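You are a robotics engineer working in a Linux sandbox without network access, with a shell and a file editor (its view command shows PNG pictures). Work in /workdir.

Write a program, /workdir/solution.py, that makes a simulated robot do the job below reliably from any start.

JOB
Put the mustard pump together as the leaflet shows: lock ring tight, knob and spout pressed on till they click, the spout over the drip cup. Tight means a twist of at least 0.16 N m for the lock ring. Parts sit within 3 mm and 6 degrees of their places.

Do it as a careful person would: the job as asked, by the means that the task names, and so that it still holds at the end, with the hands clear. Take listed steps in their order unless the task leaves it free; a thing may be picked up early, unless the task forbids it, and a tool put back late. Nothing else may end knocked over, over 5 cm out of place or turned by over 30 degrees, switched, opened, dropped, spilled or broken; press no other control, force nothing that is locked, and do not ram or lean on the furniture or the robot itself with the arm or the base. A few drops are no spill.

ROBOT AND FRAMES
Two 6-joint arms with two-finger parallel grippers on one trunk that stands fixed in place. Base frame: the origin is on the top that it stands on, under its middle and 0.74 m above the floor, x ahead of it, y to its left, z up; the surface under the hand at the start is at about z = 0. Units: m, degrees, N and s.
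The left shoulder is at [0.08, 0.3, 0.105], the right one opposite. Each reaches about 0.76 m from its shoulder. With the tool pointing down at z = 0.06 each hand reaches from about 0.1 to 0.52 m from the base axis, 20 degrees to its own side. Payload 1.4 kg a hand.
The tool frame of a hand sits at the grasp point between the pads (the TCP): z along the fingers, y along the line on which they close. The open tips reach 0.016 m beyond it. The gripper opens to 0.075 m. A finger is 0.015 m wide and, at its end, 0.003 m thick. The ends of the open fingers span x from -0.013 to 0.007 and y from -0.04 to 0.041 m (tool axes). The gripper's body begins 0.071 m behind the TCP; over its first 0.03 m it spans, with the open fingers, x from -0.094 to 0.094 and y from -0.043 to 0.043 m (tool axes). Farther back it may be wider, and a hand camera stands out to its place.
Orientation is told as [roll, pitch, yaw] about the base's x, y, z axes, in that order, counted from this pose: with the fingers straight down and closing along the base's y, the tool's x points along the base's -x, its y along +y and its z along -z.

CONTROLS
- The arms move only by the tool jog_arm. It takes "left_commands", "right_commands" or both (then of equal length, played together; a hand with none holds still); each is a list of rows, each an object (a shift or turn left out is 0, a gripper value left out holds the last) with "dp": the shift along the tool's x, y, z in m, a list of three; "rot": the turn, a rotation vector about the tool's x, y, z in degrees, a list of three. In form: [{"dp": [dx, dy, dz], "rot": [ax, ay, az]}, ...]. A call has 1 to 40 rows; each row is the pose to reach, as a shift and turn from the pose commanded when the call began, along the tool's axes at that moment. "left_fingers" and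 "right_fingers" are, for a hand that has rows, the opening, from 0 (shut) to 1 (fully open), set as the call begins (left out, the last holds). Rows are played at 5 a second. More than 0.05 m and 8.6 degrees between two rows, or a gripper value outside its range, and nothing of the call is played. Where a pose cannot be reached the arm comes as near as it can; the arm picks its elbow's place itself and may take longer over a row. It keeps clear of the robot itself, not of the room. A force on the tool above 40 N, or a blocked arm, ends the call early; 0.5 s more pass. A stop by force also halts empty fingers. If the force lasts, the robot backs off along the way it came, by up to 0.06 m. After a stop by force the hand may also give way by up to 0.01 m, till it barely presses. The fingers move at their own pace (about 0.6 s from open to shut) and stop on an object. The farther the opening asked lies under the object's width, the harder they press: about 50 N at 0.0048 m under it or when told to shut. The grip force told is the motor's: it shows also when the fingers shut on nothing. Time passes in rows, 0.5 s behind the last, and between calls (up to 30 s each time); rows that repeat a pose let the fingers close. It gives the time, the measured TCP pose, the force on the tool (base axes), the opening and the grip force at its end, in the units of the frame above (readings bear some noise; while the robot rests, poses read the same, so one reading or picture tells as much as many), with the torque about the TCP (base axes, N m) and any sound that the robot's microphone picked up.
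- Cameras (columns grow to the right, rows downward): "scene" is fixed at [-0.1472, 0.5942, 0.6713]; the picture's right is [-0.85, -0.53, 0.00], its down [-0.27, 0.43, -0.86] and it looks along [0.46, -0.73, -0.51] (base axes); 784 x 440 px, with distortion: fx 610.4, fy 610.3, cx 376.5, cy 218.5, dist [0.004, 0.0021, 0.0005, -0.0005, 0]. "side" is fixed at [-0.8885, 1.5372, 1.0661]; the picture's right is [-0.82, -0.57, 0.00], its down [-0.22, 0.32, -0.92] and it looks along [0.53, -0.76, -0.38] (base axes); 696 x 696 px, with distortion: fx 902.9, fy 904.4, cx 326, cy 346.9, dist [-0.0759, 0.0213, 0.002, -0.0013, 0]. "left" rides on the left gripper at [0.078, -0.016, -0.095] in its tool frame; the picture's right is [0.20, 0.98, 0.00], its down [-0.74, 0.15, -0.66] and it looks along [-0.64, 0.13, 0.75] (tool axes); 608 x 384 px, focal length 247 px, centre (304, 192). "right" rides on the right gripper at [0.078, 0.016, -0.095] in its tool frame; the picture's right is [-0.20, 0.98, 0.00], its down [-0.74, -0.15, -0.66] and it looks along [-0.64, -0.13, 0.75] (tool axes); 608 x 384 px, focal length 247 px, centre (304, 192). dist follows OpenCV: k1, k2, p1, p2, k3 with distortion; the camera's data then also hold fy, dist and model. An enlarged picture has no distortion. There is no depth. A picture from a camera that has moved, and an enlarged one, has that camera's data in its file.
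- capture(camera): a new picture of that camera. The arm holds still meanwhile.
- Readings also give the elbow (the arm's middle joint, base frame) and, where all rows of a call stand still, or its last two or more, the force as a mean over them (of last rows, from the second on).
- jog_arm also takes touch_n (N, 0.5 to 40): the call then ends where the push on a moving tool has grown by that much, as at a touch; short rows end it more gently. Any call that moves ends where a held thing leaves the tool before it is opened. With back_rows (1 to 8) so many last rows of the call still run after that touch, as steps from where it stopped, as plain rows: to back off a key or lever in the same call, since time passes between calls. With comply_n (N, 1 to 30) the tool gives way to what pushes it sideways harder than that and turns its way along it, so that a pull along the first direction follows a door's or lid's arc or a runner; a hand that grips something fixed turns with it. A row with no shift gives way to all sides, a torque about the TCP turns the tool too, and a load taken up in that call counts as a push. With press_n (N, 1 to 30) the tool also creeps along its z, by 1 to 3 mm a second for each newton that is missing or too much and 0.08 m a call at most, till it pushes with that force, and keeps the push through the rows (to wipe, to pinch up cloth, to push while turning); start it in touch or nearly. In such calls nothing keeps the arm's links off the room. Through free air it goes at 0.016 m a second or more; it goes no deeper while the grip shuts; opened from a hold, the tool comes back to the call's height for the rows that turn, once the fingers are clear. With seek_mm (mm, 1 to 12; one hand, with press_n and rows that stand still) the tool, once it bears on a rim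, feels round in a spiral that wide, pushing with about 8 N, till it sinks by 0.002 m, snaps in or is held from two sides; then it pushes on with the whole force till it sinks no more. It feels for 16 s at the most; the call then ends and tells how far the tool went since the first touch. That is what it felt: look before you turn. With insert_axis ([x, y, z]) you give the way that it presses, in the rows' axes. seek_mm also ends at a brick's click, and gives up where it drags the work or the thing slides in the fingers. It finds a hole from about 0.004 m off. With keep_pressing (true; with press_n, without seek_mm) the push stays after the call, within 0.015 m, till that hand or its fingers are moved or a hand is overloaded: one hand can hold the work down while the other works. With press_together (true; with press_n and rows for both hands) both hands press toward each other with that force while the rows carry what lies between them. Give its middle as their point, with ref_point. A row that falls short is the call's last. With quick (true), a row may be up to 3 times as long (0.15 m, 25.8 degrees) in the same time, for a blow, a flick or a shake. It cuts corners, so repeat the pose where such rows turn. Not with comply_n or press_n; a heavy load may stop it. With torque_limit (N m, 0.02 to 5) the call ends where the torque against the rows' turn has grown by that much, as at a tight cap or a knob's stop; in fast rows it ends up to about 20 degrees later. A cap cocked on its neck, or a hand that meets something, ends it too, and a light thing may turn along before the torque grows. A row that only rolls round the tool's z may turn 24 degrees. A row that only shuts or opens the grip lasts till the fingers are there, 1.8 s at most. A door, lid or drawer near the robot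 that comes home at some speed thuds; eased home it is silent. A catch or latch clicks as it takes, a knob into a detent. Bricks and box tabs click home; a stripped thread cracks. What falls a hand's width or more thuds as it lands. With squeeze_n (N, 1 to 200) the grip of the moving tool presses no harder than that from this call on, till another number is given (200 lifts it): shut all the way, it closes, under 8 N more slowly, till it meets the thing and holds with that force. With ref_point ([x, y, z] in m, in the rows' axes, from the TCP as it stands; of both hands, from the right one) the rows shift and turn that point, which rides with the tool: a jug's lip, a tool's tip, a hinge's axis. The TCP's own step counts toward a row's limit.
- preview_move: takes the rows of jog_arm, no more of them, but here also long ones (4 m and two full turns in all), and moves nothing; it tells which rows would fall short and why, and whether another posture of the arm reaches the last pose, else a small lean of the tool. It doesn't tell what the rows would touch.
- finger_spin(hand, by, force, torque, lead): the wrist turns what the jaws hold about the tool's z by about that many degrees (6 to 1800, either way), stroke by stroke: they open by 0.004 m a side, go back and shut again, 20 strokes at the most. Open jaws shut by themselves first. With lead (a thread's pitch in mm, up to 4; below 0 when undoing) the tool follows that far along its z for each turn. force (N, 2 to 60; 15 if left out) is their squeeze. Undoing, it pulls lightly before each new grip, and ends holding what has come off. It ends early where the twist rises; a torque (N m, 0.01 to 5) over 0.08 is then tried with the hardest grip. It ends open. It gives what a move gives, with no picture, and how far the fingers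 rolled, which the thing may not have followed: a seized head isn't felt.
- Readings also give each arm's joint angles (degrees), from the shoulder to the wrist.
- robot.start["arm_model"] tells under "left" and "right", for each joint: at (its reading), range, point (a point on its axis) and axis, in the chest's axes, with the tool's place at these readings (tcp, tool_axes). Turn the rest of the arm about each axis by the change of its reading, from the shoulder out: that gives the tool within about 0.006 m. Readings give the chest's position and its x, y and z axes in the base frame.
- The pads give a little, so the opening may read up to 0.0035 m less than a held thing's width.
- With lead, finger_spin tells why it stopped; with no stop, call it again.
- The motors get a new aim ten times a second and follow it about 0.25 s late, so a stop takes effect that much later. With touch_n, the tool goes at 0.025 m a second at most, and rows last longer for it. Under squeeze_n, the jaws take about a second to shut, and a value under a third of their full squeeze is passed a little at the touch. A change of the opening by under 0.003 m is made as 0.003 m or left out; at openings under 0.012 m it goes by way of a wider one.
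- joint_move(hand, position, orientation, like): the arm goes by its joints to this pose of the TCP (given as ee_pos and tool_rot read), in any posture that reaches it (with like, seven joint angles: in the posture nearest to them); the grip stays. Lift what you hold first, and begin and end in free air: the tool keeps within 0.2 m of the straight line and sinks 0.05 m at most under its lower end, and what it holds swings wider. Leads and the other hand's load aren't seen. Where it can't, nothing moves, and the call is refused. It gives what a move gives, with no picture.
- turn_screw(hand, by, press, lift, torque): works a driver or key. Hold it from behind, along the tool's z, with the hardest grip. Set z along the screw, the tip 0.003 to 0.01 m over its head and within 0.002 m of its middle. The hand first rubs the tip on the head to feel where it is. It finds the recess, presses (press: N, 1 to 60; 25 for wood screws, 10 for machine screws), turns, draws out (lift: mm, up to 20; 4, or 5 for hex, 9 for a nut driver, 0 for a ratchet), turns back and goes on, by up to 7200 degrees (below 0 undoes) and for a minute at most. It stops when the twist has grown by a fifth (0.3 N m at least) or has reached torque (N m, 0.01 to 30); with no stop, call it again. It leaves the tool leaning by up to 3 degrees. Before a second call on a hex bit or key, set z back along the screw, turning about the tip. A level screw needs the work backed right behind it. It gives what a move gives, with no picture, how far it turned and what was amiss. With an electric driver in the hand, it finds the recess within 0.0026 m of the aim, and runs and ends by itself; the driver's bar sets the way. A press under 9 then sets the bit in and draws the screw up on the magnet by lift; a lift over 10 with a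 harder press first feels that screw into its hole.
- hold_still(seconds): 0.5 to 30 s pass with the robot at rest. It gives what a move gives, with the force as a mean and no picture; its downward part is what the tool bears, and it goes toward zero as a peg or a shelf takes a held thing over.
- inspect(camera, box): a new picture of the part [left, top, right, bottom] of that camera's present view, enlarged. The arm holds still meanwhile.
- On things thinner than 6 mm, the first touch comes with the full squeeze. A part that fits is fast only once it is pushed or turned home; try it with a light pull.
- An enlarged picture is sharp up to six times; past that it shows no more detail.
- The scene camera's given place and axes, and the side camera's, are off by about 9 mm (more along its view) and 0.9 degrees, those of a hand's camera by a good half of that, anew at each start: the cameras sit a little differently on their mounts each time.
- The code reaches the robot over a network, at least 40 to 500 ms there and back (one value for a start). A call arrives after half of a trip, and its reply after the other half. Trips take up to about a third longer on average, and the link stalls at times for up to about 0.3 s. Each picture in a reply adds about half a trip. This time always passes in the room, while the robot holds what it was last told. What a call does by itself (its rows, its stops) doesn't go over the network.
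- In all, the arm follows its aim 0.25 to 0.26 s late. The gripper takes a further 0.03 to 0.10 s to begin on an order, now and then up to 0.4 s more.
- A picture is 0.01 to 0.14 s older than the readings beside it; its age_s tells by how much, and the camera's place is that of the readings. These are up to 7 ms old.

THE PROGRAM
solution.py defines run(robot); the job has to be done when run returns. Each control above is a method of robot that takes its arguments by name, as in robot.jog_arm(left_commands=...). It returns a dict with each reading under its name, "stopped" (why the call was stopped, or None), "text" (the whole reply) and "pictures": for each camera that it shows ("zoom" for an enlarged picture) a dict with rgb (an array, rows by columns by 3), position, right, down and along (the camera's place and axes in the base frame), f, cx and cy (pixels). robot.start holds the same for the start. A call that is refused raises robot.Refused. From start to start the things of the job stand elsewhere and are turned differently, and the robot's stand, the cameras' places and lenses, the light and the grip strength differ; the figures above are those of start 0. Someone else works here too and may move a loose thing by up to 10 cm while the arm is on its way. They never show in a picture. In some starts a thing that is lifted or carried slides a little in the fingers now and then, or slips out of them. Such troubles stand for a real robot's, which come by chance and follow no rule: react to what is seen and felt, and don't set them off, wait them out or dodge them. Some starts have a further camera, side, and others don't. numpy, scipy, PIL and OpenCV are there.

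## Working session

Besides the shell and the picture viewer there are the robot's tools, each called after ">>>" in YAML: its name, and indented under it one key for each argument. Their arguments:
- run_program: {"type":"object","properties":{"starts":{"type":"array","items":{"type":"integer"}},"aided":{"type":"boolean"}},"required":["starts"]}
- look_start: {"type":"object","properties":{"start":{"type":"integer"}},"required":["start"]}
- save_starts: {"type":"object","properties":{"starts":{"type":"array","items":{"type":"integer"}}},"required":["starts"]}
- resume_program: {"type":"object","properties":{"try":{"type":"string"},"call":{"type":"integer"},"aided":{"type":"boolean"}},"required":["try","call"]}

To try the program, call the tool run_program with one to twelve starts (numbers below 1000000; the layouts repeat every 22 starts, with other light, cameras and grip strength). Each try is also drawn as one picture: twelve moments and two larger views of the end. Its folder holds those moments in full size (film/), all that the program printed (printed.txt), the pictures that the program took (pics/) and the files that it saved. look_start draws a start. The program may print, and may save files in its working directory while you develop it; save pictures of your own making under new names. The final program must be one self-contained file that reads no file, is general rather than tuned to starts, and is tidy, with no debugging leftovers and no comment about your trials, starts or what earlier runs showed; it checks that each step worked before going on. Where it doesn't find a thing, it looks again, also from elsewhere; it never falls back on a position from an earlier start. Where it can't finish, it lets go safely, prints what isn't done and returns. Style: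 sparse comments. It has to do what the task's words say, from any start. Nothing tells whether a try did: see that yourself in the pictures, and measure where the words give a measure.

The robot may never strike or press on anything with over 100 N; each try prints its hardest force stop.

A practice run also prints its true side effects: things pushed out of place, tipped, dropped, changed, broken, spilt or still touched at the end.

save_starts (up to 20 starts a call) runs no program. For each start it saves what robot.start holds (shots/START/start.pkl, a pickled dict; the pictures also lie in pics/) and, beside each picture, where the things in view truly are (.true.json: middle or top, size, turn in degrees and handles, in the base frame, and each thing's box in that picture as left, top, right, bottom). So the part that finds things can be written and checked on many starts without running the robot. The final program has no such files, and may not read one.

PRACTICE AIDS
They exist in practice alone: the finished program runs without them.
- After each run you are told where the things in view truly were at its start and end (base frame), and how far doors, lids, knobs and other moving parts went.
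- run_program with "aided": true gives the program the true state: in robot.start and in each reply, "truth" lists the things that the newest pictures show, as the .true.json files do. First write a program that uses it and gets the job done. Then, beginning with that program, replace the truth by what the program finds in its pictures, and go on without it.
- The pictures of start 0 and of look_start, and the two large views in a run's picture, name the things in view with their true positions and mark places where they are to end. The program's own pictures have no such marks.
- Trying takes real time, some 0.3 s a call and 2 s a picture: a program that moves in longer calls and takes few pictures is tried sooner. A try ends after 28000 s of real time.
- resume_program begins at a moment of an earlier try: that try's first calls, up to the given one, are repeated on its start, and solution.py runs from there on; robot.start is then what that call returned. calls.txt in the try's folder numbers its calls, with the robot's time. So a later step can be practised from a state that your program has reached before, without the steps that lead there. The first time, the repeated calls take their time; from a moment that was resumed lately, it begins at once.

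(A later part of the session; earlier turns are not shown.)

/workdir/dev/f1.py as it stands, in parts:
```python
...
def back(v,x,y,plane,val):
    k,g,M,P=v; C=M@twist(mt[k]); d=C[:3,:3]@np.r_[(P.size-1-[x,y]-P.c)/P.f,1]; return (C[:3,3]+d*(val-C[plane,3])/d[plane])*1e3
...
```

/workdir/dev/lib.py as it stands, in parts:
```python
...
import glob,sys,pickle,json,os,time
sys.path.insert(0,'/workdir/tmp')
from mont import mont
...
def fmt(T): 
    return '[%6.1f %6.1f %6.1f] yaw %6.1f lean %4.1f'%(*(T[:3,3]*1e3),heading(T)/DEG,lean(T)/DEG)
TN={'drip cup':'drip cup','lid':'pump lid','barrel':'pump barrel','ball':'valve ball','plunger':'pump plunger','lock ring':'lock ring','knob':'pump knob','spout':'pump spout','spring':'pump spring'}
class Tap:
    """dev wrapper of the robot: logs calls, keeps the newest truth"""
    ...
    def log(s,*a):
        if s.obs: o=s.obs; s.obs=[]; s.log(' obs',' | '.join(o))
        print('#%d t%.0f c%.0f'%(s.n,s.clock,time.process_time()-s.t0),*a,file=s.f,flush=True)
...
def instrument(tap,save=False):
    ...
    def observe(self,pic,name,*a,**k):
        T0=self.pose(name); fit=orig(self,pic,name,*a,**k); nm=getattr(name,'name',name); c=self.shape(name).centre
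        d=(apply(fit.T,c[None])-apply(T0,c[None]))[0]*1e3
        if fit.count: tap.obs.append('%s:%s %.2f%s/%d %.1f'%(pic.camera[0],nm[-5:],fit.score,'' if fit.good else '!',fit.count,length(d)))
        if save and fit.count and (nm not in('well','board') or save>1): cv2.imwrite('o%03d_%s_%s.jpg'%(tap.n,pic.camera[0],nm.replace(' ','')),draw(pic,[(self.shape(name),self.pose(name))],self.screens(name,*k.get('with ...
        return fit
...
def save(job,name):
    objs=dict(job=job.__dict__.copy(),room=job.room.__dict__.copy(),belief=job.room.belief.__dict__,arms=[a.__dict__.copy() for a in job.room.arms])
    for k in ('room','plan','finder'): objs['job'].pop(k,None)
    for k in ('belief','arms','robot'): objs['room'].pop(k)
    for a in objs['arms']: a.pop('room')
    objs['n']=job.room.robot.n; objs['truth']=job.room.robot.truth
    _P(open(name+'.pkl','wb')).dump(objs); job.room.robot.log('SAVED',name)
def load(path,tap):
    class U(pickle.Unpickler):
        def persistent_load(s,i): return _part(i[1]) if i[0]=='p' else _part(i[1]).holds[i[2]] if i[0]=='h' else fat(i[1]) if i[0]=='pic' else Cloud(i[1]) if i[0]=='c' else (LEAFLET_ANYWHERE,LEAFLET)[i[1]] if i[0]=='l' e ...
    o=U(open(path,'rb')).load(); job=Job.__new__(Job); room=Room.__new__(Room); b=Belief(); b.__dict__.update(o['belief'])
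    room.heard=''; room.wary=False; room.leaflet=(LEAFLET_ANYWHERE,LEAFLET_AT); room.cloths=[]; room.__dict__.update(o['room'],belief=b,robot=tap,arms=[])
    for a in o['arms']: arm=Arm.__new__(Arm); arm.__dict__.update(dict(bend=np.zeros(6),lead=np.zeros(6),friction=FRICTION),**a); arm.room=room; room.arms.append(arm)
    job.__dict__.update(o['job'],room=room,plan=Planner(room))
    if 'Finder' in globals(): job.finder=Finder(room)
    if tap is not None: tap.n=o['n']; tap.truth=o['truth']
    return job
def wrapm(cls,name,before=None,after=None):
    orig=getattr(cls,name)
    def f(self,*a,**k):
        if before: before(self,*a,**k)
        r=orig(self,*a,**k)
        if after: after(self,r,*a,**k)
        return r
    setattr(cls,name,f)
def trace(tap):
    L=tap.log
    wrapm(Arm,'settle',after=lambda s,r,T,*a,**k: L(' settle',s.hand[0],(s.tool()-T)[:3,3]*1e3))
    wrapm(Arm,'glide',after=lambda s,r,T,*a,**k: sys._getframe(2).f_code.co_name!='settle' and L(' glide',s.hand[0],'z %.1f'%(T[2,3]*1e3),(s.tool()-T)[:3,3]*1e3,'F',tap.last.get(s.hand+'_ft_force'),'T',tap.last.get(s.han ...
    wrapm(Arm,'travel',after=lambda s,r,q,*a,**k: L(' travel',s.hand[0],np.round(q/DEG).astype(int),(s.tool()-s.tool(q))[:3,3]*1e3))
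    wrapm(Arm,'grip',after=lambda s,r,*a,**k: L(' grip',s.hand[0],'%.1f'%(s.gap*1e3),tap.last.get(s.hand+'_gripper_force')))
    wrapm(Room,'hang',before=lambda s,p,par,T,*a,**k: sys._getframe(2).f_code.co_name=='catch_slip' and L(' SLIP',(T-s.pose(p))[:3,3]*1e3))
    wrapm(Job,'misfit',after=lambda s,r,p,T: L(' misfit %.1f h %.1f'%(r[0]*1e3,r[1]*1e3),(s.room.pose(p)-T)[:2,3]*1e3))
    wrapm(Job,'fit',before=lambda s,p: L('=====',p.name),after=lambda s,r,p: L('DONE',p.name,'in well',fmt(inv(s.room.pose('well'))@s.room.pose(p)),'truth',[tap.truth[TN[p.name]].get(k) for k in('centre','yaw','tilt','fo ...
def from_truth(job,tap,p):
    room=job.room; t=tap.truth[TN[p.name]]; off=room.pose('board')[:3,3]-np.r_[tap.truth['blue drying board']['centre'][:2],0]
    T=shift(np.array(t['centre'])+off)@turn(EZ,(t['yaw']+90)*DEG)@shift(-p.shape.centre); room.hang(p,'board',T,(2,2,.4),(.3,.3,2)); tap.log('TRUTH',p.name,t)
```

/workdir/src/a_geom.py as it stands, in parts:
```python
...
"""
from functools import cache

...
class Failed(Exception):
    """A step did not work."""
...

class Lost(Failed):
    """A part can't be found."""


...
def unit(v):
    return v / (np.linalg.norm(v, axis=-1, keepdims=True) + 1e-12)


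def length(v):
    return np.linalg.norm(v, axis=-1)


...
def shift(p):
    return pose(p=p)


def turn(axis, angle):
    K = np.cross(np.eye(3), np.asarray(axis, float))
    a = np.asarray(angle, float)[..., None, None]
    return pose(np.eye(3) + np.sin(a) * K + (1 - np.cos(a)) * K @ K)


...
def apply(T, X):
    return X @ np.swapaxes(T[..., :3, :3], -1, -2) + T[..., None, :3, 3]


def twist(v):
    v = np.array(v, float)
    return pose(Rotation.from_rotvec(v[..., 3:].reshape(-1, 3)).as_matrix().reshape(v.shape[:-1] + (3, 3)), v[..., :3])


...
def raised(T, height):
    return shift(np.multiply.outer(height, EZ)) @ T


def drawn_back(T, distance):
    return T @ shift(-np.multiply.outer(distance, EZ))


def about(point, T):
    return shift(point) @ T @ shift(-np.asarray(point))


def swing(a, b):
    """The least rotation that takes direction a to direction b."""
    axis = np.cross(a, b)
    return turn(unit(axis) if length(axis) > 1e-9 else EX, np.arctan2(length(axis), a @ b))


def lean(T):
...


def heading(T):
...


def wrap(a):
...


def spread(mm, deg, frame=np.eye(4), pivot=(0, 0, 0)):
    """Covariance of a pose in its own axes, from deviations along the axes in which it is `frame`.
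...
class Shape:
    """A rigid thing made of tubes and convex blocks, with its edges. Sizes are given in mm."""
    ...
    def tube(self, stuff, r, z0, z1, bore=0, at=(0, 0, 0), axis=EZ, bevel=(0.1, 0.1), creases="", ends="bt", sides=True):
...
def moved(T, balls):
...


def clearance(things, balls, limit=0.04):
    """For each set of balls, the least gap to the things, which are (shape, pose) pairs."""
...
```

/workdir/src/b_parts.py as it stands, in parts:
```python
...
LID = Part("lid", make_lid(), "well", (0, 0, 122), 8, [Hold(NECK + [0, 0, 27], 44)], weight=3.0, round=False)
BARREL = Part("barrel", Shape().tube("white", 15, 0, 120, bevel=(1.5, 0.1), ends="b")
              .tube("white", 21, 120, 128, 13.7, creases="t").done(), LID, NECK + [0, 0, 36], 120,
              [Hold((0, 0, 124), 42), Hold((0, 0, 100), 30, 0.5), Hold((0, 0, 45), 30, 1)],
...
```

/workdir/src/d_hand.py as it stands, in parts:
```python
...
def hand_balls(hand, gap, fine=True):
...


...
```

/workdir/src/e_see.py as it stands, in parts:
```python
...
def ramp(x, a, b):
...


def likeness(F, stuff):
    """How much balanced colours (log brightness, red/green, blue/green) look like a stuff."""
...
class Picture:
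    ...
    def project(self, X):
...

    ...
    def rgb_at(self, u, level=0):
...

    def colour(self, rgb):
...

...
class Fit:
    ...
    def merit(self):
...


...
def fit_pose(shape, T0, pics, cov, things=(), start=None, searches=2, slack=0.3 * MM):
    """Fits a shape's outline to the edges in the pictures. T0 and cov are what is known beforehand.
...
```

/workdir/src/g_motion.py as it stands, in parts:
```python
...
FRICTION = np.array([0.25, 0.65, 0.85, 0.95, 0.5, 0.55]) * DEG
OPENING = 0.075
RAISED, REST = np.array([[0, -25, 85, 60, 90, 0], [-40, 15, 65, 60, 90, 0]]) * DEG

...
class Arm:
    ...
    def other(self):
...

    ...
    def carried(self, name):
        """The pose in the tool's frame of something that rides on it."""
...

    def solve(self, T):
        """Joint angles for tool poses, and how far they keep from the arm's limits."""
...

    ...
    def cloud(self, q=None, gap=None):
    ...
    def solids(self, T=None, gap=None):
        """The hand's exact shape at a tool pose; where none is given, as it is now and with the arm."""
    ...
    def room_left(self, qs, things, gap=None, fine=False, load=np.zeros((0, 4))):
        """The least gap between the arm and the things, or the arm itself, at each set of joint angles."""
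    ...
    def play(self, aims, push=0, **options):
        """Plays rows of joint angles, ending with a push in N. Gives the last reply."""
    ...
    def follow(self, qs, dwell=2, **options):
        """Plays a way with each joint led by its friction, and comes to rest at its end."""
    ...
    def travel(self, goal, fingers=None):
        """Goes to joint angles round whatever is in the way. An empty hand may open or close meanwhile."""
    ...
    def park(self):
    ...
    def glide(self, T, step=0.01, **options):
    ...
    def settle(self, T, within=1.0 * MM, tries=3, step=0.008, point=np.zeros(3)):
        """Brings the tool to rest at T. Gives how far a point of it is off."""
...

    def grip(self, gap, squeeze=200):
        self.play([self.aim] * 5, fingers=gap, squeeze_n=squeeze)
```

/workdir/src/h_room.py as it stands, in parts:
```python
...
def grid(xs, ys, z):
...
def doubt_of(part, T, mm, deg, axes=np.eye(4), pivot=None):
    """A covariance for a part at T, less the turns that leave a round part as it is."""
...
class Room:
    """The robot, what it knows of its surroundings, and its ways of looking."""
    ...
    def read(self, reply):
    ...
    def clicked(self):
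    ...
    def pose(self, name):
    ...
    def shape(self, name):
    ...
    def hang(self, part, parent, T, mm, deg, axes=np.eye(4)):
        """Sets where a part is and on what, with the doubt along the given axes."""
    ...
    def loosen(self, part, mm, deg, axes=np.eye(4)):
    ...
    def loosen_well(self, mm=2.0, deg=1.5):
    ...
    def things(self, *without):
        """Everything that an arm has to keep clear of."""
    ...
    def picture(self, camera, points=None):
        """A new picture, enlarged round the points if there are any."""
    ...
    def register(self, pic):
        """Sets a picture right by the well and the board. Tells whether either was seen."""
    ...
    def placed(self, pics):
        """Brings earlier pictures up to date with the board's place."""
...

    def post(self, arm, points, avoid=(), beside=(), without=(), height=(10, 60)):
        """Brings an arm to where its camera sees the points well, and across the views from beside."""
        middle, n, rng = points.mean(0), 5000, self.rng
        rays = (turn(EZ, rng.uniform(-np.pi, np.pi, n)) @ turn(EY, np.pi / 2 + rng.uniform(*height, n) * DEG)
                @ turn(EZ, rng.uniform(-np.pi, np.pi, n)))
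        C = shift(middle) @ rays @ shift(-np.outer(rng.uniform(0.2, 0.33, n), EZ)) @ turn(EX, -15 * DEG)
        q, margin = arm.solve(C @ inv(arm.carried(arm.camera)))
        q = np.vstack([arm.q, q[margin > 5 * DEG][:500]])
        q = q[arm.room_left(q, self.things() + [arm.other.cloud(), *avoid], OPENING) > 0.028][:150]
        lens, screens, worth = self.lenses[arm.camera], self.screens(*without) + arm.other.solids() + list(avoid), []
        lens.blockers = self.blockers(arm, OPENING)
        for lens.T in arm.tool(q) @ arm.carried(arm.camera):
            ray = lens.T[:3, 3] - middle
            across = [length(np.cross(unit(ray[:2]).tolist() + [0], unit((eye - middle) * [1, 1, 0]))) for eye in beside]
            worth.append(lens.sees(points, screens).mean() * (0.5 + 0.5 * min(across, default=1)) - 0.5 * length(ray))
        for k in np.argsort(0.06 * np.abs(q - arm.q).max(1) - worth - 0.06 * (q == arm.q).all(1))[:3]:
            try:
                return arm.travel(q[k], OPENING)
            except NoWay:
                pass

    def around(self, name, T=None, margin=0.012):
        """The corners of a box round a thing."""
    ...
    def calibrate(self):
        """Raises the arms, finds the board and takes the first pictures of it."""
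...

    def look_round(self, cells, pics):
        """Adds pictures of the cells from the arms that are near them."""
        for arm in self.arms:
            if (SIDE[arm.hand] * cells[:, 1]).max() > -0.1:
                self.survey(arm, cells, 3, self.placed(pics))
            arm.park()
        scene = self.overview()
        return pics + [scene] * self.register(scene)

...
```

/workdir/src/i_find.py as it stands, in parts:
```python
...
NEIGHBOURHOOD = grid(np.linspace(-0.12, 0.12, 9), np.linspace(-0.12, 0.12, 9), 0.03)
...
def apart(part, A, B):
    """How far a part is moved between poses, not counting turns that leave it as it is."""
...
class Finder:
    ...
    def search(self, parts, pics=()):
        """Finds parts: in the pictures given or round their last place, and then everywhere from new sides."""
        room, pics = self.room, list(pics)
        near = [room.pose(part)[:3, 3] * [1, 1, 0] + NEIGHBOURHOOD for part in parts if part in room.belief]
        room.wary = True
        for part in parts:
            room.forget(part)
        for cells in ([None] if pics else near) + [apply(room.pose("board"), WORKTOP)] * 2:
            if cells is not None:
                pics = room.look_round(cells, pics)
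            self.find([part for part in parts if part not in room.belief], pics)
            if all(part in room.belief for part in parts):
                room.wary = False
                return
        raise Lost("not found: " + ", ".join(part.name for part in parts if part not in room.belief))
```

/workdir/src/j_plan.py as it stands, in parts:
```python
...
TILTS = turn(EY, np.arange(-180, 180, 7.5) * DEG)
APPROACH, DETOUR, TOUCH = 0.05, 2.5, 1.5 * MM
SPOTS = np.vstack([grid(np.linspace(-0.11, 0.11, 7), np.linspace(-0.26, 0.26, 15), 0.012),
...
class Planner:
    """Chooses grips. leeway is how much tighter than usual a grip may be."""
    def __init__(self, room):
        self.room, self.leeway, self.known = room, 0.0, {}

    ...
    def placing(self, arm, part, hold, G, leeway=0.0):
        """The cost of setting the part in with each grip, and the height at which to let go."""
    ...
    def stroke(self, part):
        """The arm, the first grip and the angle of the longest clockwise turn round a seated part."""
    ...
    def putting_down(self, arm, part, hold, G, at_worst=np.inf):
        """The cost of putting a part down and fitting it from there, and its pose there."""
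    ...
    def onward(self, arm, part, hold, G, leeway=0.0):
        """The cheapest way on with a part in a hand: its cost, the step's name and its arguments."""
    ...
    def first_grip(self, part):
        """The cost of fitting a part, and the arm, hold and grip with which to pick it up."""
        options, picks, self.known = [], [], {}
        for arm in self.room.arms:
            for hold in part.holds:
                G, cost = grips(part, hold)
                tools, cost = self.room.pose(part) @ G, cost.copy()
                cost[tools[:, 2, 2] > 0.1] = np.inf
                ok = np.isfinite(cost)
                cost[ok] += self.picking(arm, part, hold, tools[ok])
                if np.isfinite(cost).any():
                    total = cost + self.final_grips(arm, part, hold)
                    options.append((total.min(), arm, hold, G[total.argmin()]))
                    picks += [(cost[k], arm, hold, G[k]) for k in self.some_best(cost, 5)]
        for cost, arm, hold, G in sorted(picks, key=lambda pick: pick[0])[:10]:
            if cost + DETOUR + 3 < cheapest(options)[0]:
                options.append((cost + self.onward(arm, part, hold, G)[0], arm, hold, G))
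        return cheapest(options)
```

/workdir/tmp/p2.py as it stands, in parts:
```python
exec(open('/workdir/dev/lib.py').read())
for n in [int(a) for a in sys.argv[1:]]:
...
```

```bash
cd /workdir; cat > src/k_job.py <<'E'


# ---------------------------------------------------------------- the job

SNAPS, HIDDEN = (KNOB, SPOUT), (BALL, SPRING)


class Job:
    def __init__(self, robot):
        self.room = Room(robot)
        self.plan, self.finder = Planner(self.room), Finder(self.room)
        self.seated, self.snapped = [], []

    def holder(self, part):
        return next((arm for arm in self.room.arms if arm.held is part), None)

    def bases(self):
        return ["well"] + [base for base in (LID, BARREL, PLUNGER) if base in self.seated]

    def site(self, part, top):
        """The corners of a box round where a part goes in."""
        goal = self.plan.goal(part)
        mouth = goal[:3, 3] + part.entry * EZ
        return np.vstack([self.room.around(part, raised(goal, top)), mouth + grid((-0.04, 0.04), (-0.04, 0.04), -0.035)])

    def height(self, part):
        return ((self.room.pose(part) - self.plan.goal(part)) @ np.r_[part.shape.centre, 1])[2]

    def aside(self, part):
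        return apart(part, self.room.pose(part), raised(self.plan.goal(part), self.height(part)))

    def over_pump(self, part):
        return part in self.room.belief and self.aside(part) < 0.03 and self.height(part) < part.entry + 0.06

    # ------------------------------------------------------------ measuring

    def gauge(self, cameras, part, points=None):
        """Measures a part with each camera and, where points give the view, the pump too. Gives in how many it was seen."""
        room, arm = self.room, self.holder(part)
        pics = [room.picture(camera, room.around(part) if points is None else points) for camera in cameras]
        if points is not None:
            fits = [room.observe(pic, name) for pic in pics for name in self.bases()]
            if sum(fit.count for fit in fits) > 100 and not any(fit.good for fit in fits):
                raise Shifted("the well is not where it was")
        if arm and arm.camera in cameras:
            self.catch_slip(arm, pics)
        return sum(room.observe(pic, part).good for pic in pics)

    def catch_slip(self, arm, pics):
        """Looks whether the held part has slid or turned between the pads."""
        room, part = self.room, arm.held
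        for pic in pics:
            pic.T = room.pose(pic.camera)
        T, screens = room.pose(part), room.screens(part)
        fit = lambda T, mm, deg: fit_pose(part.shape, T, pics, doubt_of(
            part, T, (mm, 0.7, mm), (0.7, deg, 0.7), arm.tool(), arm.hold.frame[:3, 3]), screens, slack=0.7 * MM)
        down = -T[:3, 2] if part is SPRING else -EZ
        same = fit(T, 1, 1)
        slid = max((fit(shift(k * PITCH * down) @ T, 3, 5) for k in range(-1, 4)), key=Fit.merit)
        if slid.merit() > same.merit() + 0.04:
            room.hang(part, arm.hand, slid.T, (2, 0.5, 2), (0.7, 2, 0.7), arm.tool())
        else:
            room.loosen(part, (0.4, 0.1, 0.4), (0.1, 0.5, 0.1), arm.tool())

    def recheck(self, part, cameras, doubt):
        """Measures a part on the pump anew. Gives in how many pictures it was seen."""
        self.room.loosen_well(doubt, doubt)
        self.room.loosen(part, (0.5 * doubt, 0.5 * doubt, 2 * doubt), doubt)
        return self.gauge(cameras, part, self.site(part, 0.01))

    def peer_in(self, arm, part):
        """Looks down the barrel for a part. Tells whether it is there."""
        room, seat = self.room, self.plan.goal(part)
        mouth = room.pose(BARREL)[:3, 3] + grid((-0.02, 0.02), (-0.02, 0.02), 0.128)
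        room.post(arm, apply(seat, BALL.balls[::4, :3]), without=HIDDEN, height=(89, 90), distance=(0.22, 0.32))
        room.hang(part, "well", seat, (2, 2, 1), 1)
        pic = room.picture(arm.camera, mouth)
        for name in (LID, BARREL):
            room.observe(pic, name)
        return room.observe(pic, part, without=HIDDEN).good

    # ------------------------------------------------------------ taking and leaving

    def grasp(self, arm, part, hold, G):
        room, giver = self.room, self.holder(part)
        at = lambda back: drawn_back(room.pose(part) @ G, back)
        upright = not giver and np.sin(lean(room.pose(part))) < 0.05

        def look(*cameras):
            if not any(self.gauge([camera], part) for camera in cameras):
                raise Failed("the %s is not where it was" % part.name)

        arm.travel(arm.solve(at(APPROACH))[0], hold.open)
        arm.hold = hold
        if not giver:
            room.register(room.picture(arm.camera))
        room.loosen(part, (2, 2, 0.3 if upright else 1), (0.5, 0.5, 2) if upright else 2)
        look(arm.camera)
        self.gauge(["scene"], part)
        arm.settle(at(0.025), tries=1)
        look(arm.camera, "scene")
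        for _ in range(3):
            arm.settle(at(0), step=0.005, tries=2)
            self.gauge([arm.camera], part)
            miss = length((arm.tool() - at(0))[:3, 3])
            if miss < (1.3 if part is BALL else 2) * MM:
                break
        if miss > 6 * MM:
            raise Failed("the hand does not get to the " + part.name)
        if hold.width < 0.013 and not (upright or giver):
            arm.glide(raised(arm.tool(), -3 * MM))
        arm.grip(0, part.squeeze)
        if not -4 * MM < arm.gap - hold.width < 1.5 * MM:
            raise Failed("the grip missed the " + part.name)
        H = arm.carried(part)
        centre, axis = (H @ hold.frame)[:3, 3], (H @ hold.frame)[:3, 2]
        H = shift(-centre[1] * EY) @ about(centre, swing(axis, unit(axis * [1, 0, 1]))) @ H
        room.hang(part, arm.hand, arm.tool() @ H, (1.5, 0.5, 1.5), (1, 2, 1), arm.tool())
        arm.held = part

    def pick(self, part):
        for self.plan.leeway in (0, 2 * MM, 4 * MM):
            cost, *grip = self.plan.first_grip(part)
            if np.isfinite(cost):
                break
        else:
            raise Failed("no grip for the " + part.name)
        arm, hold, G = grip
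        self.plan.tried.append(self.room.pose(part) @ G)
        self.grasp(arm, part, hold, G)
        self.lift(arm, 0.045)
        self.gauge([arm.camera], part)

    def lift(self, arm, least):
        """Lifts the held part straight up, and out of the pump if it is in it."""
        part = arm.held
        out = part.entry + 0.012 - self.height(part) if self.over_pump(part) else 0
        arm.glide(raised(arm.tool(), max(out, least)), 0.004)

    def hand_over(self, arm, part, T, hold, G):
        arm.travel(arm.solve(T @ inv(arm.carried(part)))[0])
        self.gauge([arm.camera, "scene"], part)
        taking = moved(self.room.pose(part) @ G, hand_balls(arm.other.hand, hold.open))
        if clearance(arm.solids(), taking[None])[0] > 4 * MM:
            self.grasp(arm.other, part, hold, G)
            arm.let_go()
            self.gauge([arm.other.camera], part)

    def put_down(self, arm, part, T):
        room, place = self.room, inv(self.room.pose("board")) @ T
        tool = lambda height: raised(room.pose("board") @ place, height) @ inv(arm.carried(part))
        arm.travel(arm.solve(tool(0.035))[0])
        room.register(room.picture(arm.camera))
        self.gauge([arm.camera, "scene"], part)
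        arm.settle(tool(0.008), tries=2)
        arm.glide(tool(-0.003), 0.002)
        room.hang(part, "board", room.pose("board") @ place, (3, 3, 0.5), (0.5, 0.5, 3))
        arm.let_go()

    # ------------------------------------------------------------ fitting

    def place(self, arm, part, spin, drop):
        room, watcher = self.room, arm.other
        hover = max(part.entry, drop) + 0.006
        tool = lambda height: raised(self.plan.goal(part), height) @ spin @ inv(arm.carried(part))
        arm.travel(arm.solve(tool(hover + 0.02))[0])
        sweep = [arm.cloud(arm.solve(T)[0]) for T in (tool(drop), drawn_back(tool(drop), APPROACH))]
        room.post(watcher, self.site(part, hover), sweep, [room.pose(arm.camera)[:3, 3]], PARTS)
        cameras = [arm.camera, watcher.camera, "scene"]
        room.loosen_well(1, 1)
        if not self.gauge(cameras, part, self.site(part, hover + 0.02)):
            raise Failed("the %s is not seen in the hand" % part.name)
        for _ in range(4):
            arm.settle(tool(hover), 0.7 * MM, point=arm.carried(part)[:3, 3])
            self.gauge(cameras[:2], part, self.site(part, hover))
            if self.aside(part) < 1.2 * MM:
                break
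        cost, drops = self.plan.placing(arm, part, arm.hold, spin[None] @ inv(arm.carried(part)), 3 * MM)
        if np.isinf(cost[0]) or self.aside(part) > 5 * MM:
            raise Failed("the %s can't be set in as it is held" % part.name)
        room.heard = ""
        if not self.lower(arm, part, tool, max(drop, drops[0])):
            raise Failed("the %s does not go in" % part.name)
        if part in SNAPS:
            self.press(arm, part)
        room.hang(part, "well", raised(room.pose(part), part.drops[0] * (part is RING) - self.height(part)), 1, 1)
        arm.let_go()
        if not (self.peer_in(watcher, part) or True if part in HIDDEN else self.recheck(part, cameras, 1.5)):
            raise Failed("the %s is not seen in its place" % part.name)

    def lower(self, arm, part, tool, end):
        """Lowers a part in stages, feeling round where it catches. Tells whether it got down to end."""
        beyond, level = 0.004 * (end == 0), self.height(part)
        allowed = 0.006 if end else 0.0045 if part in SNAPS else 0.003
        while level > end:
            level = level - 0.016 if level - end > 0.02 else end
            arm.glide(tool(level - beyond * (level == end)), 0.002)
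            if self.height(part) > max(level + 0.003, end + allowed):
                a = np.linspace(0, 5 * np.pi, 30)
                r = np.interp(a, [0, 4 * np.pi, 5 * np.pi], [0.001, 0.004, 0])
                depth = max(level, self.height(part) - 0.01)
                arm.follow(arm.solve(shift(np.c_[r * np.cos(a), r * np.sin(a), 0 * a]) @ tool(depth - beyond))[0])
                if self.height(part) > max(depth + 0.003, end + allowed):
                    return False
        return True

    def press(self, arm, part):
        """Presses the held part harder and harder till it clicks."""
        room, start = self.room, arm.tool()
        level = lambda: raised(start, (arm.tool() - start)[2, 3])
        with suppress(Stopped):
            for push in range(5, 33, 3):
                if not room.clicked():
                    arm.glide(raised(level(), -2 * MM), push=push)
            arm.glide(level())
        if not room.clicked():
            raise Failed("the %s does not click" % part.name)
        self.snapped.append(part)

    def screw(self, part):
        """Turns a part down stroke by stroke till it bears the twist."""
        room, hold = self.room, part.holds[0]
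        arm, G, angle = self.plan.stroke(part)
        upright = lambda: raised(self.plan.goal(part), self.height(part))
        arc = lambda a, b, step: np.linspace(a, b, int(abs(b - a) / (step * DEG)) + 2)[1:]
        sweep = lambda a, b: arm.follow(arm.solve(upright() @ turn(EZ, arc(a, b, 6)) @ G)[0])
        at, tight = -angle / 2, False
        arm.other.park()
        arm.travel(arm.solve(drawn_back(upright() @ turn(EZ, at) @ G, APPROACH))[0], hold.loose)
        arm.hold = hold
        self.recheck(part, [arm.camera, "scene"], 1.5)
        arm.glide(upright() @ turn(EZ, at) @ G, 0.005)
        for _ in range(int(5 * 2 * np.pi / angle)):
            sweep(at, 0)
            self.recheck(part, [arm.camera], 0.5)
            arm.settle(upright() @ G, 1.5 * MM, tries=2)
            arm.grip(0, 18)
            start, axis, angles = arm.tool(), upright()[:3, 3], arc(0, -angle, 4)
            way = raised(about(axis, turn(EZ, angles)) @ start, angles / (2 * np.pi) * THREAD - 1 * MM)
            try:
                arm.follow(arm.solve(way)[0], torque_limit=0.22)
            except Stopped:
                tight = self.bears_twist(arm, axis)
            at = wrap(heading(arm.tool() @ inv(start)) + angle / 2) - angle / 2
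            arm.play([arm.q])
            arm.grip(hold.loose)
            room.hang(part, "well", raised(upright(), max(at / (2 * np.pi) * THREAD, -self.height(part))), 0.5, 0.3)
            if tight:
                break
        sweep(at, -angle / 2)
        arm.glide(drawn_back(arm.tool(), APPROACH), 0.007)
        if not (tight and self.recheck(part, [arm.camera, "scene"], 1.5) and self.height(part) < 3 * MM):
            raise Failed("the %s is not down and tight" % part.name)

    def bears_twist(self, arm, axis):
        start = arm.tool()
        return any(arm.glide(about(axis, turn(EZ, -angle * DEG)) @ start)[arm.hand + "_torque"][2] > 0.38
                   for angle in (3, 4, 5, 6.5, 8))

    def sits(self, part):
        """Whether a part that no hand holds is in its place, or ready to be screwed down."""
        if part in SNAPS:
            return part in self.snapped and self.aside(part) < 6 * MM
        return self.aside(part) < 4.5 * MM and self.height(part) < (0.014 if part is RING else 0.004)

    def step(self, part):
        arm = self.holder(part)
        if arm:
            G = inv(arm.carried(part))
            cost, name, *how = self.plan.onward(arm, part, arm.hold, G, 1.5 * MM)
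            if np.isinf(cost):
                return self.lay_aside(arm)
            getattr(self, name)(arm, part, *how)
        elif self.sits(part):
            if part is RING:
                self.screw(part)
            self.seated.append(part)
        else:
            self.pick(part)

    def lay_aside(self, arm):
        cost, *place = self.plan.putting_down(arm, arm.held, arm.hold, inv(arm.carried(arm.held)), 12)
        if np.isinf(cost):
            raise Failed("no place to put the %s down" % arm.held.name)
        self.put_down(arm, arm.held, *place)

    # ------------------------------------------------------------ troubles

    def free_hands(self):
        """Takes the hands out of whatever they are close to."""
        for arm in self.room.arms:
            arm.play([arm.q] * 2)
            if arm.held and arm.gap < arm.hold.width - 5 * MM:
                self.room.hang(arm.held, "well", self.room.pose(arm.held), 3, 3)
                arm.held = None
            if arm.held:
                self.lift(arm, 0.01)
            elif arm.hold and arm.room_left(arm.q[None], self.room.things() + [arm.other.cloud()])[0] < 0.01:
                arm.let_go()

    def find_again(self, part):
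        """Looks for a part on the pump, if it was last there, and else round about."""
        room, near = self.room, self.over_pump(part)
        arm = room.arms[1]
        if near and part not in HIDDEN:
            for height in (part.drops[0], part.entry):
                room.hang(part, "well", raised(self.plan.goal(part), height), 3, 3)
                room.post(arm, self.site(part, height), beside=[room.pose("scene")[:3, 3]], without=PARTS)
                arm.other.park()
                if self.recheck(part, [arm.camera, "scene"], 2):
                    return
        elif near and self.peer_in(arm, part):
            return
        self.finder.search([part])

    def recover(self, part, trouble):
        self.free_hands()
        if isinstance(trouble, Shifted):
            self.finder.find_well()
        if not self.holder(part):
            self.find_again(part)

    def fit(self, part):
        self.plan.tried, trouble = [], None
        for _ in range(24):
            try:
                if trouble:
                    self.recover(part, trouble)
                trouble = None
                self.step(part)
            except Lost:
                raise
            except Failed as error:
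                trouble = error
            if part in self.seated:
                return
        raise trouble or Failed("the %s does not stay in its place" % part.name)

    def withdraw(self):
        """Puts down what is held and takes the arms away."""
        for arm in self.room.arms:
            with suppress(Failed, self.room.robot.Refused):
                self.free_hands()
                if arm.held:
                    self.lay_aside(arm)
            with suppress(Failed, self.room.robot.Refused):
                arm.park()

    def assemble(self):
        self.finder.search(PARTS, self.room.calibrate())
        for part in PARTS:
            self.fit(part)


def run(robot):
    job = Job(robot)
    try:
        job.assemble()
    except (Failed, robot.Refused) as error:
        print("Gave up:", error)
    job.withdraw()
    left = [part.name for part in PARTS if part not in job.seated]
    print("Not fitted: " + ", ".join(left) if left else "The pump is put together.")
E
python - <<'E'
import sys; sys.path.insert(0,'/workdir/tmp'); from ed import *
sub('a_','from functools import cache','from contextlib import suppress\nfrom functools import cache')
sub('a_','''class Lost(Failed):''','''class Shifted(Failed):
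    """The well is not where it was."""


class Lost(Failed):''')
sub('g_','''    def grip(self, gap, squeeze=200):
        self.play([self.aim] * 5, fingers=gap, squeeze_n=squeeze)
''','''    def grip(self, gap, squeeze=200):
        self.play([self.aim] * 5, fingers=gap, squeeze_n=squeeze)

    def let_go(self):
        """Eases off, opens and draws back."""
        self.play([self.q])
        self.grip(min(max(self.hold.loose, self.gap + 0.008 * (self.gap < self.hold.open - 3 * MM)), OPENING))
        self.held = None
        self.glide(drawn_back(self.tool(), APPROACH), 0.007)
''')
sub('g_','OPENING = 0.075\n','OPENING, APPROACH = 0.075, 0.05\n')
sub('j_','APPROACH, DETOUR, TOUCH = 0.05, 2.5, 1.5 * MM','DETOUR, TOUCH = 2.5, 1.5 * MM')
sub('j_','self.room, self.leeway, self.known = room, 0.0, {}','self.room, self.leeway, self.known, self.tried = room, 0.0, {}, []')
sub('j_','''                cost[tools[:, 2, 2] > 0.1] = np.inf
''','''                cost[tools[:, 2, 2] > 0.1] = np.inf
                for T in self.tried:
                    cost += 1.5 * ramp(np.abs(tools - T)[:, :3] @ [0.5, 0.5, 0.5, 30] @ np.ones(3), 1.2, 0)
''')
sub('h_','''without=(), height=(10, 60)):''','''without=(), height=(10, 60), distance=(0.2, 0.33)):''')
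sub('h_','rng.uniform(0.2, 0.33, n)','rng.uniform(*distance, n)')
sub('b_','''Shape().tube("white", 15, 0, 120, bevel=(1.5, 0.1), ends="b")
              .tube("white", 21, 120, 128''','''Shape().tube("white", 15, 0, 5, bevel=(1.5, 0.1), ends="b").tube("white", 15, 5, 120, 13.7, ends="")
              .tube("white", 21, 120, 128''')
s=open('src/i_find.py').read()
s+='''
    def find_well(self):
        """Finds the well, with what is on it, after it was moved."""
        room = self.room
        pics = room.look_round(room.pose("well")[:3, 3] + NEIGHBOURHOOD, [], [arm for arm in room.arms if not arm.held])
        offsets = room.rng.uniform(-1, 1, (6000, 6)) * [0.11, 0.11, 0, 0, 0, 0.5]
        jar = np.vstack([grid(np.linspace(-0.06, 0.06, 4), np.linspace(-0.05, 0.05, 4), z) for z in (0.03, 0.07, 0.12)])
        Ts = room.pose("well") @ twist(offsets)
        yellow = sum(likeness(pic.colour(pic.rgb_at(pic.project(apply(Ts, jar))[0], 1)), "yellow").mean(1) for pic in room.placed(pics))
        fit = max((fit_pose(WELL, T, pics, spread((8, 8, 0.3), (0.1, 0.1, 8)), FIXTURES[1:], slack=MM)
                   for T in Ts[np.argsort(-yellow)[:12]]), key=Fit.merit)
        if fit.merit() < 0.4:
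            raise Lost("not found: well")
        room.belief.put("well", "board", fit.T, spread((2, 2, 0.1), (0.03, 0.03, 1.5)))
'''
open('src/i_find.py','w').write(s)
sub('i_','pics = room.look_round(cells, pics)','pics = room.look_round(cells, pics, room.arms)')
sub('h_','''    def look_round(self, cells, pics):
        """Adds pictures of the cells from the arms that are near them."""
        for arm in self.arms:''','''    def look_round(self, cells, pics, arms):
        """Adds pictures of the cells from the arms that are near them."""
        for arm in arms:''')
cut('dev/lib.py',"    wrapm(Job,'misfit'",'def from_truth','''    wrapm(Job,'lower',before=lambda s,a,p,t,e: L(' lower aside %.1f h %.1f end %.1f'%(s.aside(p)*1e3,s.height(p)*1e3,e*1e3)),after=lambda s,r,a,p,t,e: L(' lowered',r,'aside %.1f h %.1f'%(s.aside(p)*1e3,s.height(p)*1e3)))
    def gt(s,p):
        t=tap.truth.get(TN[p.name]); w=tap.truth.get('mustard well')
        return t and w and 'truth %s yaw %s tilt %s well %s %s'%(t['centre'],t['yaw'],t['tilt'],w['centre'][:2],w['yaw'])
    wrapm(Job,'fit',before=lambda s,p: L('=====',p.name),after=lambda s,r,p: (L('DONE',p.name,fmt(inv(s.room.pose('well'))@s.room.pose(p)),gt(s,p)),save(s,'s_'+p.name.replace(' ',''))))
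    wrapm(Job,'recover',before=lambda s,p,e: L('TROUBLE',type(e).__name__,e,gt(s,p)))
    wrapm(Job,'grasp',before=lambda s,a,p,h,G: L('GRASP',p.name,a.hand,p.holds.index(h),'tilt %.0f'%(np.arccos(-(s.room.pose(p)@G)[2,2])/DEG),fmt(s.room.pose(p))))
    wrapm(Job,'pick',after=lambda s,r,p: save(s,'s_held%d'%tap.n))
    wrapm(Job,'peer_in',after=lambda s,r,a,p: L('PEER',p.name,r))
    wrapm(Job,'sits',after=lambda s,r,p: s.over_pump(p) and L('SITS',r,'aside %.1f h %.1f'%(s.aside(p)*1e3,s.height(p)*1e3)))
    wrapm(Planner,'onward',after=lambda s,r,a,p,h,G,leeway=0: leeway and L('ONWARD',r[1],'%.1f'%r[0]))
    wrapm(Finder,'look_closer',after=lambda s,r,p,spot: L('CLOSER',p.name,r))
    wrapm(Finder,'search',after=lambda s,r,parts,*a: L('FOUND',[(p.name[-4:],(s.room.pose(p)[:3]@np.r_[p.shape.centre,1]*1e3).round().astype(int).tolist(),round(lean(s.room.pose(p))/DEG)) for p in parts]))
''')
sub('dev/lib.py',"    job.__dict__.update(o['job'],room=room,plan=Planner(room))","    job.snapped=[]; job.__dict__.update(o['job'],room=room,plan=Planner(room))")
s=open('dev/lib.py').read()
s+='''
def devrun(robot,resume=None,parts=None,pics=True):
    tap=Tap(robot); instrument(tap,pics); trace(tap); job=load(resume,tap) if resume else Job(tap)
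    try:
        if not resume: job.finder.search(PARTS,job.room.calibrate()); save(job,'s_found')
        for part in parts or PARTS:
            if part not in job.seated: job.fit(part)
    except (Failed,robot.Refused) as e: print('Gave up:',e); tap.log('GAVE UP',e)
    job.withdraw(); tap.log('END',[p.name for p in PARTS if p not in job.seated]); print('left',[p.name for p in PARTS if p not in job.seated])
'''
open('dev/lib.py','w').write(s)
E
cat > solution.py <<'E'
exec(open('/workdir/dev/lib.py').read())
def run(robot): devrun(robot,parts=[LID,SPOUT])
E
cat > tmp/sm.sh <<'E'
#!/bin/bash
# sm.sh RUN : summary of the main events
for d in /workdir/runs/$1*; do echo "== $(basename $d)"; grep -E "${2:-TROUBLE|GAVE|END|DONE|SLIP|ONWARD (hand|put)|CLOSER|PEER|SITS False|STOPPED|lowered False}" $d/log.txt | sed 's/  */ /g; s/\[ /[/g; s/ \]/]/g; s/\b0\././g' | cut -d' ' -f1,4- | cut -c1-${W:-170}; tail -1 $d/log.txt | cut -d' ' -f1-3; done
E
chmod +x tmp/sm.sh; python -c "exec(open('/workdir/dev/lib.py').read())"
```

```text
(no output)
```

>>> run_program:
  starts: [7,17]
  aided: true

```text
start 7: the program ran to its end; ended at 711 s after 417 calls; force stops 0; side effects: none; picture: runs/032_start7/film.png
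truly, at the start (base frame, m): drip cup middle [0.477, -0.441, 0.028], turned -61.0 degrees; pump lid middle [0.463, 0.118, 0.029], turned -19.0 degrees; pump barrel middle [0.305, 0.049, 0.076], turned 117.0 degrees; valve ball middle [0.29, -0.27, 0.03], turned 90.0 degrees; pump spring middle [0.39, -0.03, 0.057], turned -90.0 degrees; pump plunger middle [0.505, -0.177, 0.052], turned -90.0 degrees; lock ring middle [0.254, -0.335, 0.024], turned -7.0 degrees; pump knob middle [0.37, -0.41, 0.028], turned -90.0 degrees; pump spout middle [0.494, -0.33, 0.021], turned -16.0 degrees; red napkin middle [0.481, 0.326, 0.018], its own corners [[0.499, 0.319, 0.008], [0.533, 0.245, 0.01], [0.459, 0.211, 0.001], [0.379, 0.428, 0.001]], 33% lying open; mustard well middle [0.34, -0.155, 0.077], turned -90.0 degrees; clothes peg middle [0.26, 0.295, 0.006], turned -90.0 degrees; blue drying board middle [0.375, -0.155, 0.019], turned -90.0 degrees; blue peg tin middle [0.27, 0.39, 0.015], turned -90.0 degrees; pump leaflet middle [0.659, -0.151, 0.133], turned -90.0 degrees; green fry carton middle [0.37, 0.59, 0.012], turned -90.0 degrees
truly, at the end (base frame, m): drip cup middle [0.477, -0.441, 0.028], turned -61.0 degrees; pump lid middle [0.376, -0.156, 0.151], turned -90.0 degrees; pump barrel middle [0.305, 0.049, 0.076], turned 118.0 degrees; valve ball middle [0.29, -0.27, 0.03], turned 90.0 degrees; pump spring middle [0.39, -0.03, 0.057], turned -90.0 degrees; pump plunger middle [0.505, -0.177, 0.052], turned -90.0 degrees; lock ring middle [0.254, -0.335, 0.024], turned -7.0 degrees; pump knob middle [0.37, -0.41, 0.028], turned -90.0 degrees; pump spout middle [0.303, -0.156, 0.19], turned -91.0 degrees; yellow t-shirt middle [0.341, -0.632, 0.032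], its own corners (two of the hem, then the upper outer ends) [[0.345, -0.711, 0.001], [0.337, -0.639, 0.001], [0.439, -0.583, 0.001], [0.264, -0.687, 0.001]], the middle of its top edge [0.363, -0.548, 0.005], 21% lying open; green fry carton middle [0.37, 0.59, 0.012], turned -90.0 degrees; red fry carton middle [0.21, 0.59, 0.012], turned -90.0 degrees; blue peg tin middle [0.27, 0.39, 0.015], turned -90.0 degrees; red napkin middle [0.481, 0.326, 0.018], its own corners [[0.499, 0.319, 0.008], [0.533, 0.245, 0.01], [0.459, 0.211, 0.001], [0.379, 0.428, 0.001]], 33% lying open; clothes peg middle [0.26, 0.295, 0.006], turned -90.0 degrees
truly, parts that move: pizza box lid flap turns from 90 (shut) to 0 (open) degrees: 0 at the start, 0 to 0 on the way, 0 at the end; pizza box left lid wing turns from 90 (shut) to 0 (open) degrees: 0 at the start, 0 to 0 on the way, 0 at the end; pizza box lid turns from 90 (shut) to 0 (open) degrees: 0 at the start, 0 to 0 on the way, 0 at the end
left ['drip cup', 'barrel', 'ball', 'spring', 'plunger', 'lock ring', 'knob']

start 17: the program ran to its end; ended at 1073 s after 541 calls; force stops 0; side effects: pump spout is still touched; picture: runs/032_start17/film.png
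truly, at the start (base frame, m): drip cup middle [0.511, -0.218, 0.028], turned -55.0 degrees; pump lid middle [0.48, 0.145, 0.026], turned 91.0 degrees; pump barrel middle [0.161, 0.091, 0.018], turned 69.0 degrees; valve ball middle [0.29, -0.27, 0.03], turned 90.0 degrees; pump spring middle [0.39, -0.03, 0.057], turned -90.0 degrees; pump plunger middle [0.565, -0.101, 0.035], turned -128.0 degrees; lock ring middle [0.323, -0.484, 0.012], turned 34.0 degrees; pump knob middle [0.483, -0.36, 0.028], turned -63.0 degrees; pump spout middle [0.41, -0.277, 0.021], turned 26.0 degrees; red napkin middle [0.481, 0.326, 0.018], its own corners [[0.499, 0.319, 0.008], [0.533, 0.245, 0.01], [0.459, 0.211, 0.001], [0.379, 0.428, 0.001]], 33% lying open; mustard well middle [0.34, -0.155, 0.077], turned -90.0 degrees; clothes peg middle [0.26, 0.295, 0.006], turned -90.0 degrees; blue drying board middle [0.375, -0.155, 0.019], turned -90.0 degrees; blue peg tin middle [0.27, 0.39, 0.015], turned -90.0 degrees; pump leaflet middle [0.664, -0.188, 0.133], turned -89.0 degrees; green fry carton middle [0.37, 0.59, 0.012], turned -90.0 degrees
truly, at the end (base frame, m): drip cup middle [0.511, -0.218, 0.028], turned -55.0 degrees; pump lid middle [0.375, -0.155, 0.151], turned -90.0 degrees; pump barrel middle [0.161, 0.091, 0.018], turned 69.0 degrees; valve ball middle [0.29, -0.27, 0.03], turned 90.0 degrees; pump spring middle [0.39, -0.03, 0.057], turned -90.0 degrees; pump plunger middle [0.565, -0.101, 0.035], turned -128.0 degrees; lock ring middle [0.323, -0.484, 0.012], turned 34.0 degrees; pump knob middle [0.483, -0.36, 0.028], turned -63.0 degrees; pump spout middle [0.411, 0.558, 0.256], turned -19.0 degrees; yellow t-shirt middle [0.341, -0.632, 0.032],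 its own corners (two of the hem, then the upper outer ends) [[0.345, -0.711, 0.001], [0.337, -0.639, 0.001], [0.439, -0.583, 0.001], [0.264, -0.687, 0.001]], the middle of its top edge [0.363, -0.548, 0.005], 21% lying open; green fry carton middle [0.37, 0.59, 0.012], turned -90.0 degrees; pizza box lid flap middle [0.285, 0.675, 0.002], turned to 0.0 degrees (shut 90.0, open 0.0); red fry carton middle [0.21, 0.59, 0.012], turned -90.0 degrees; pizza box left lid wing middle [0.393, 0.785, 0.002], turned to 0.0 degrees (shut 90.0, open 0.0); blue peg tin middle [0.27, 0.39, 0.015], turned -90.0 degrees; pizza box lid middle [0.285, 0.788, 0.002], turned to 0.0 degrees (shut 90.0, open 0.0)
truly, parts that move: pizza box lid flap turns from 90 (shut) to 0 (open) degrees: 0 at the start, 0 to 0 on the way, 0 at the end; pizza box left lid wing turns from 90 (shut) to 0 (open) degrees: 0 at the start, 0 to 0 on the way, 0 at the end; pizza box lid turns from 90 (shut) to 0 (open) degrees: 0 at the start, 0 to 0 on the way, 0 at the end
Gave up: no place to put the spout down
left ['drip cup', 'barrel', 'ball', 'spring', 'plunger', 'lock ring', 'knob', 'spout']
```

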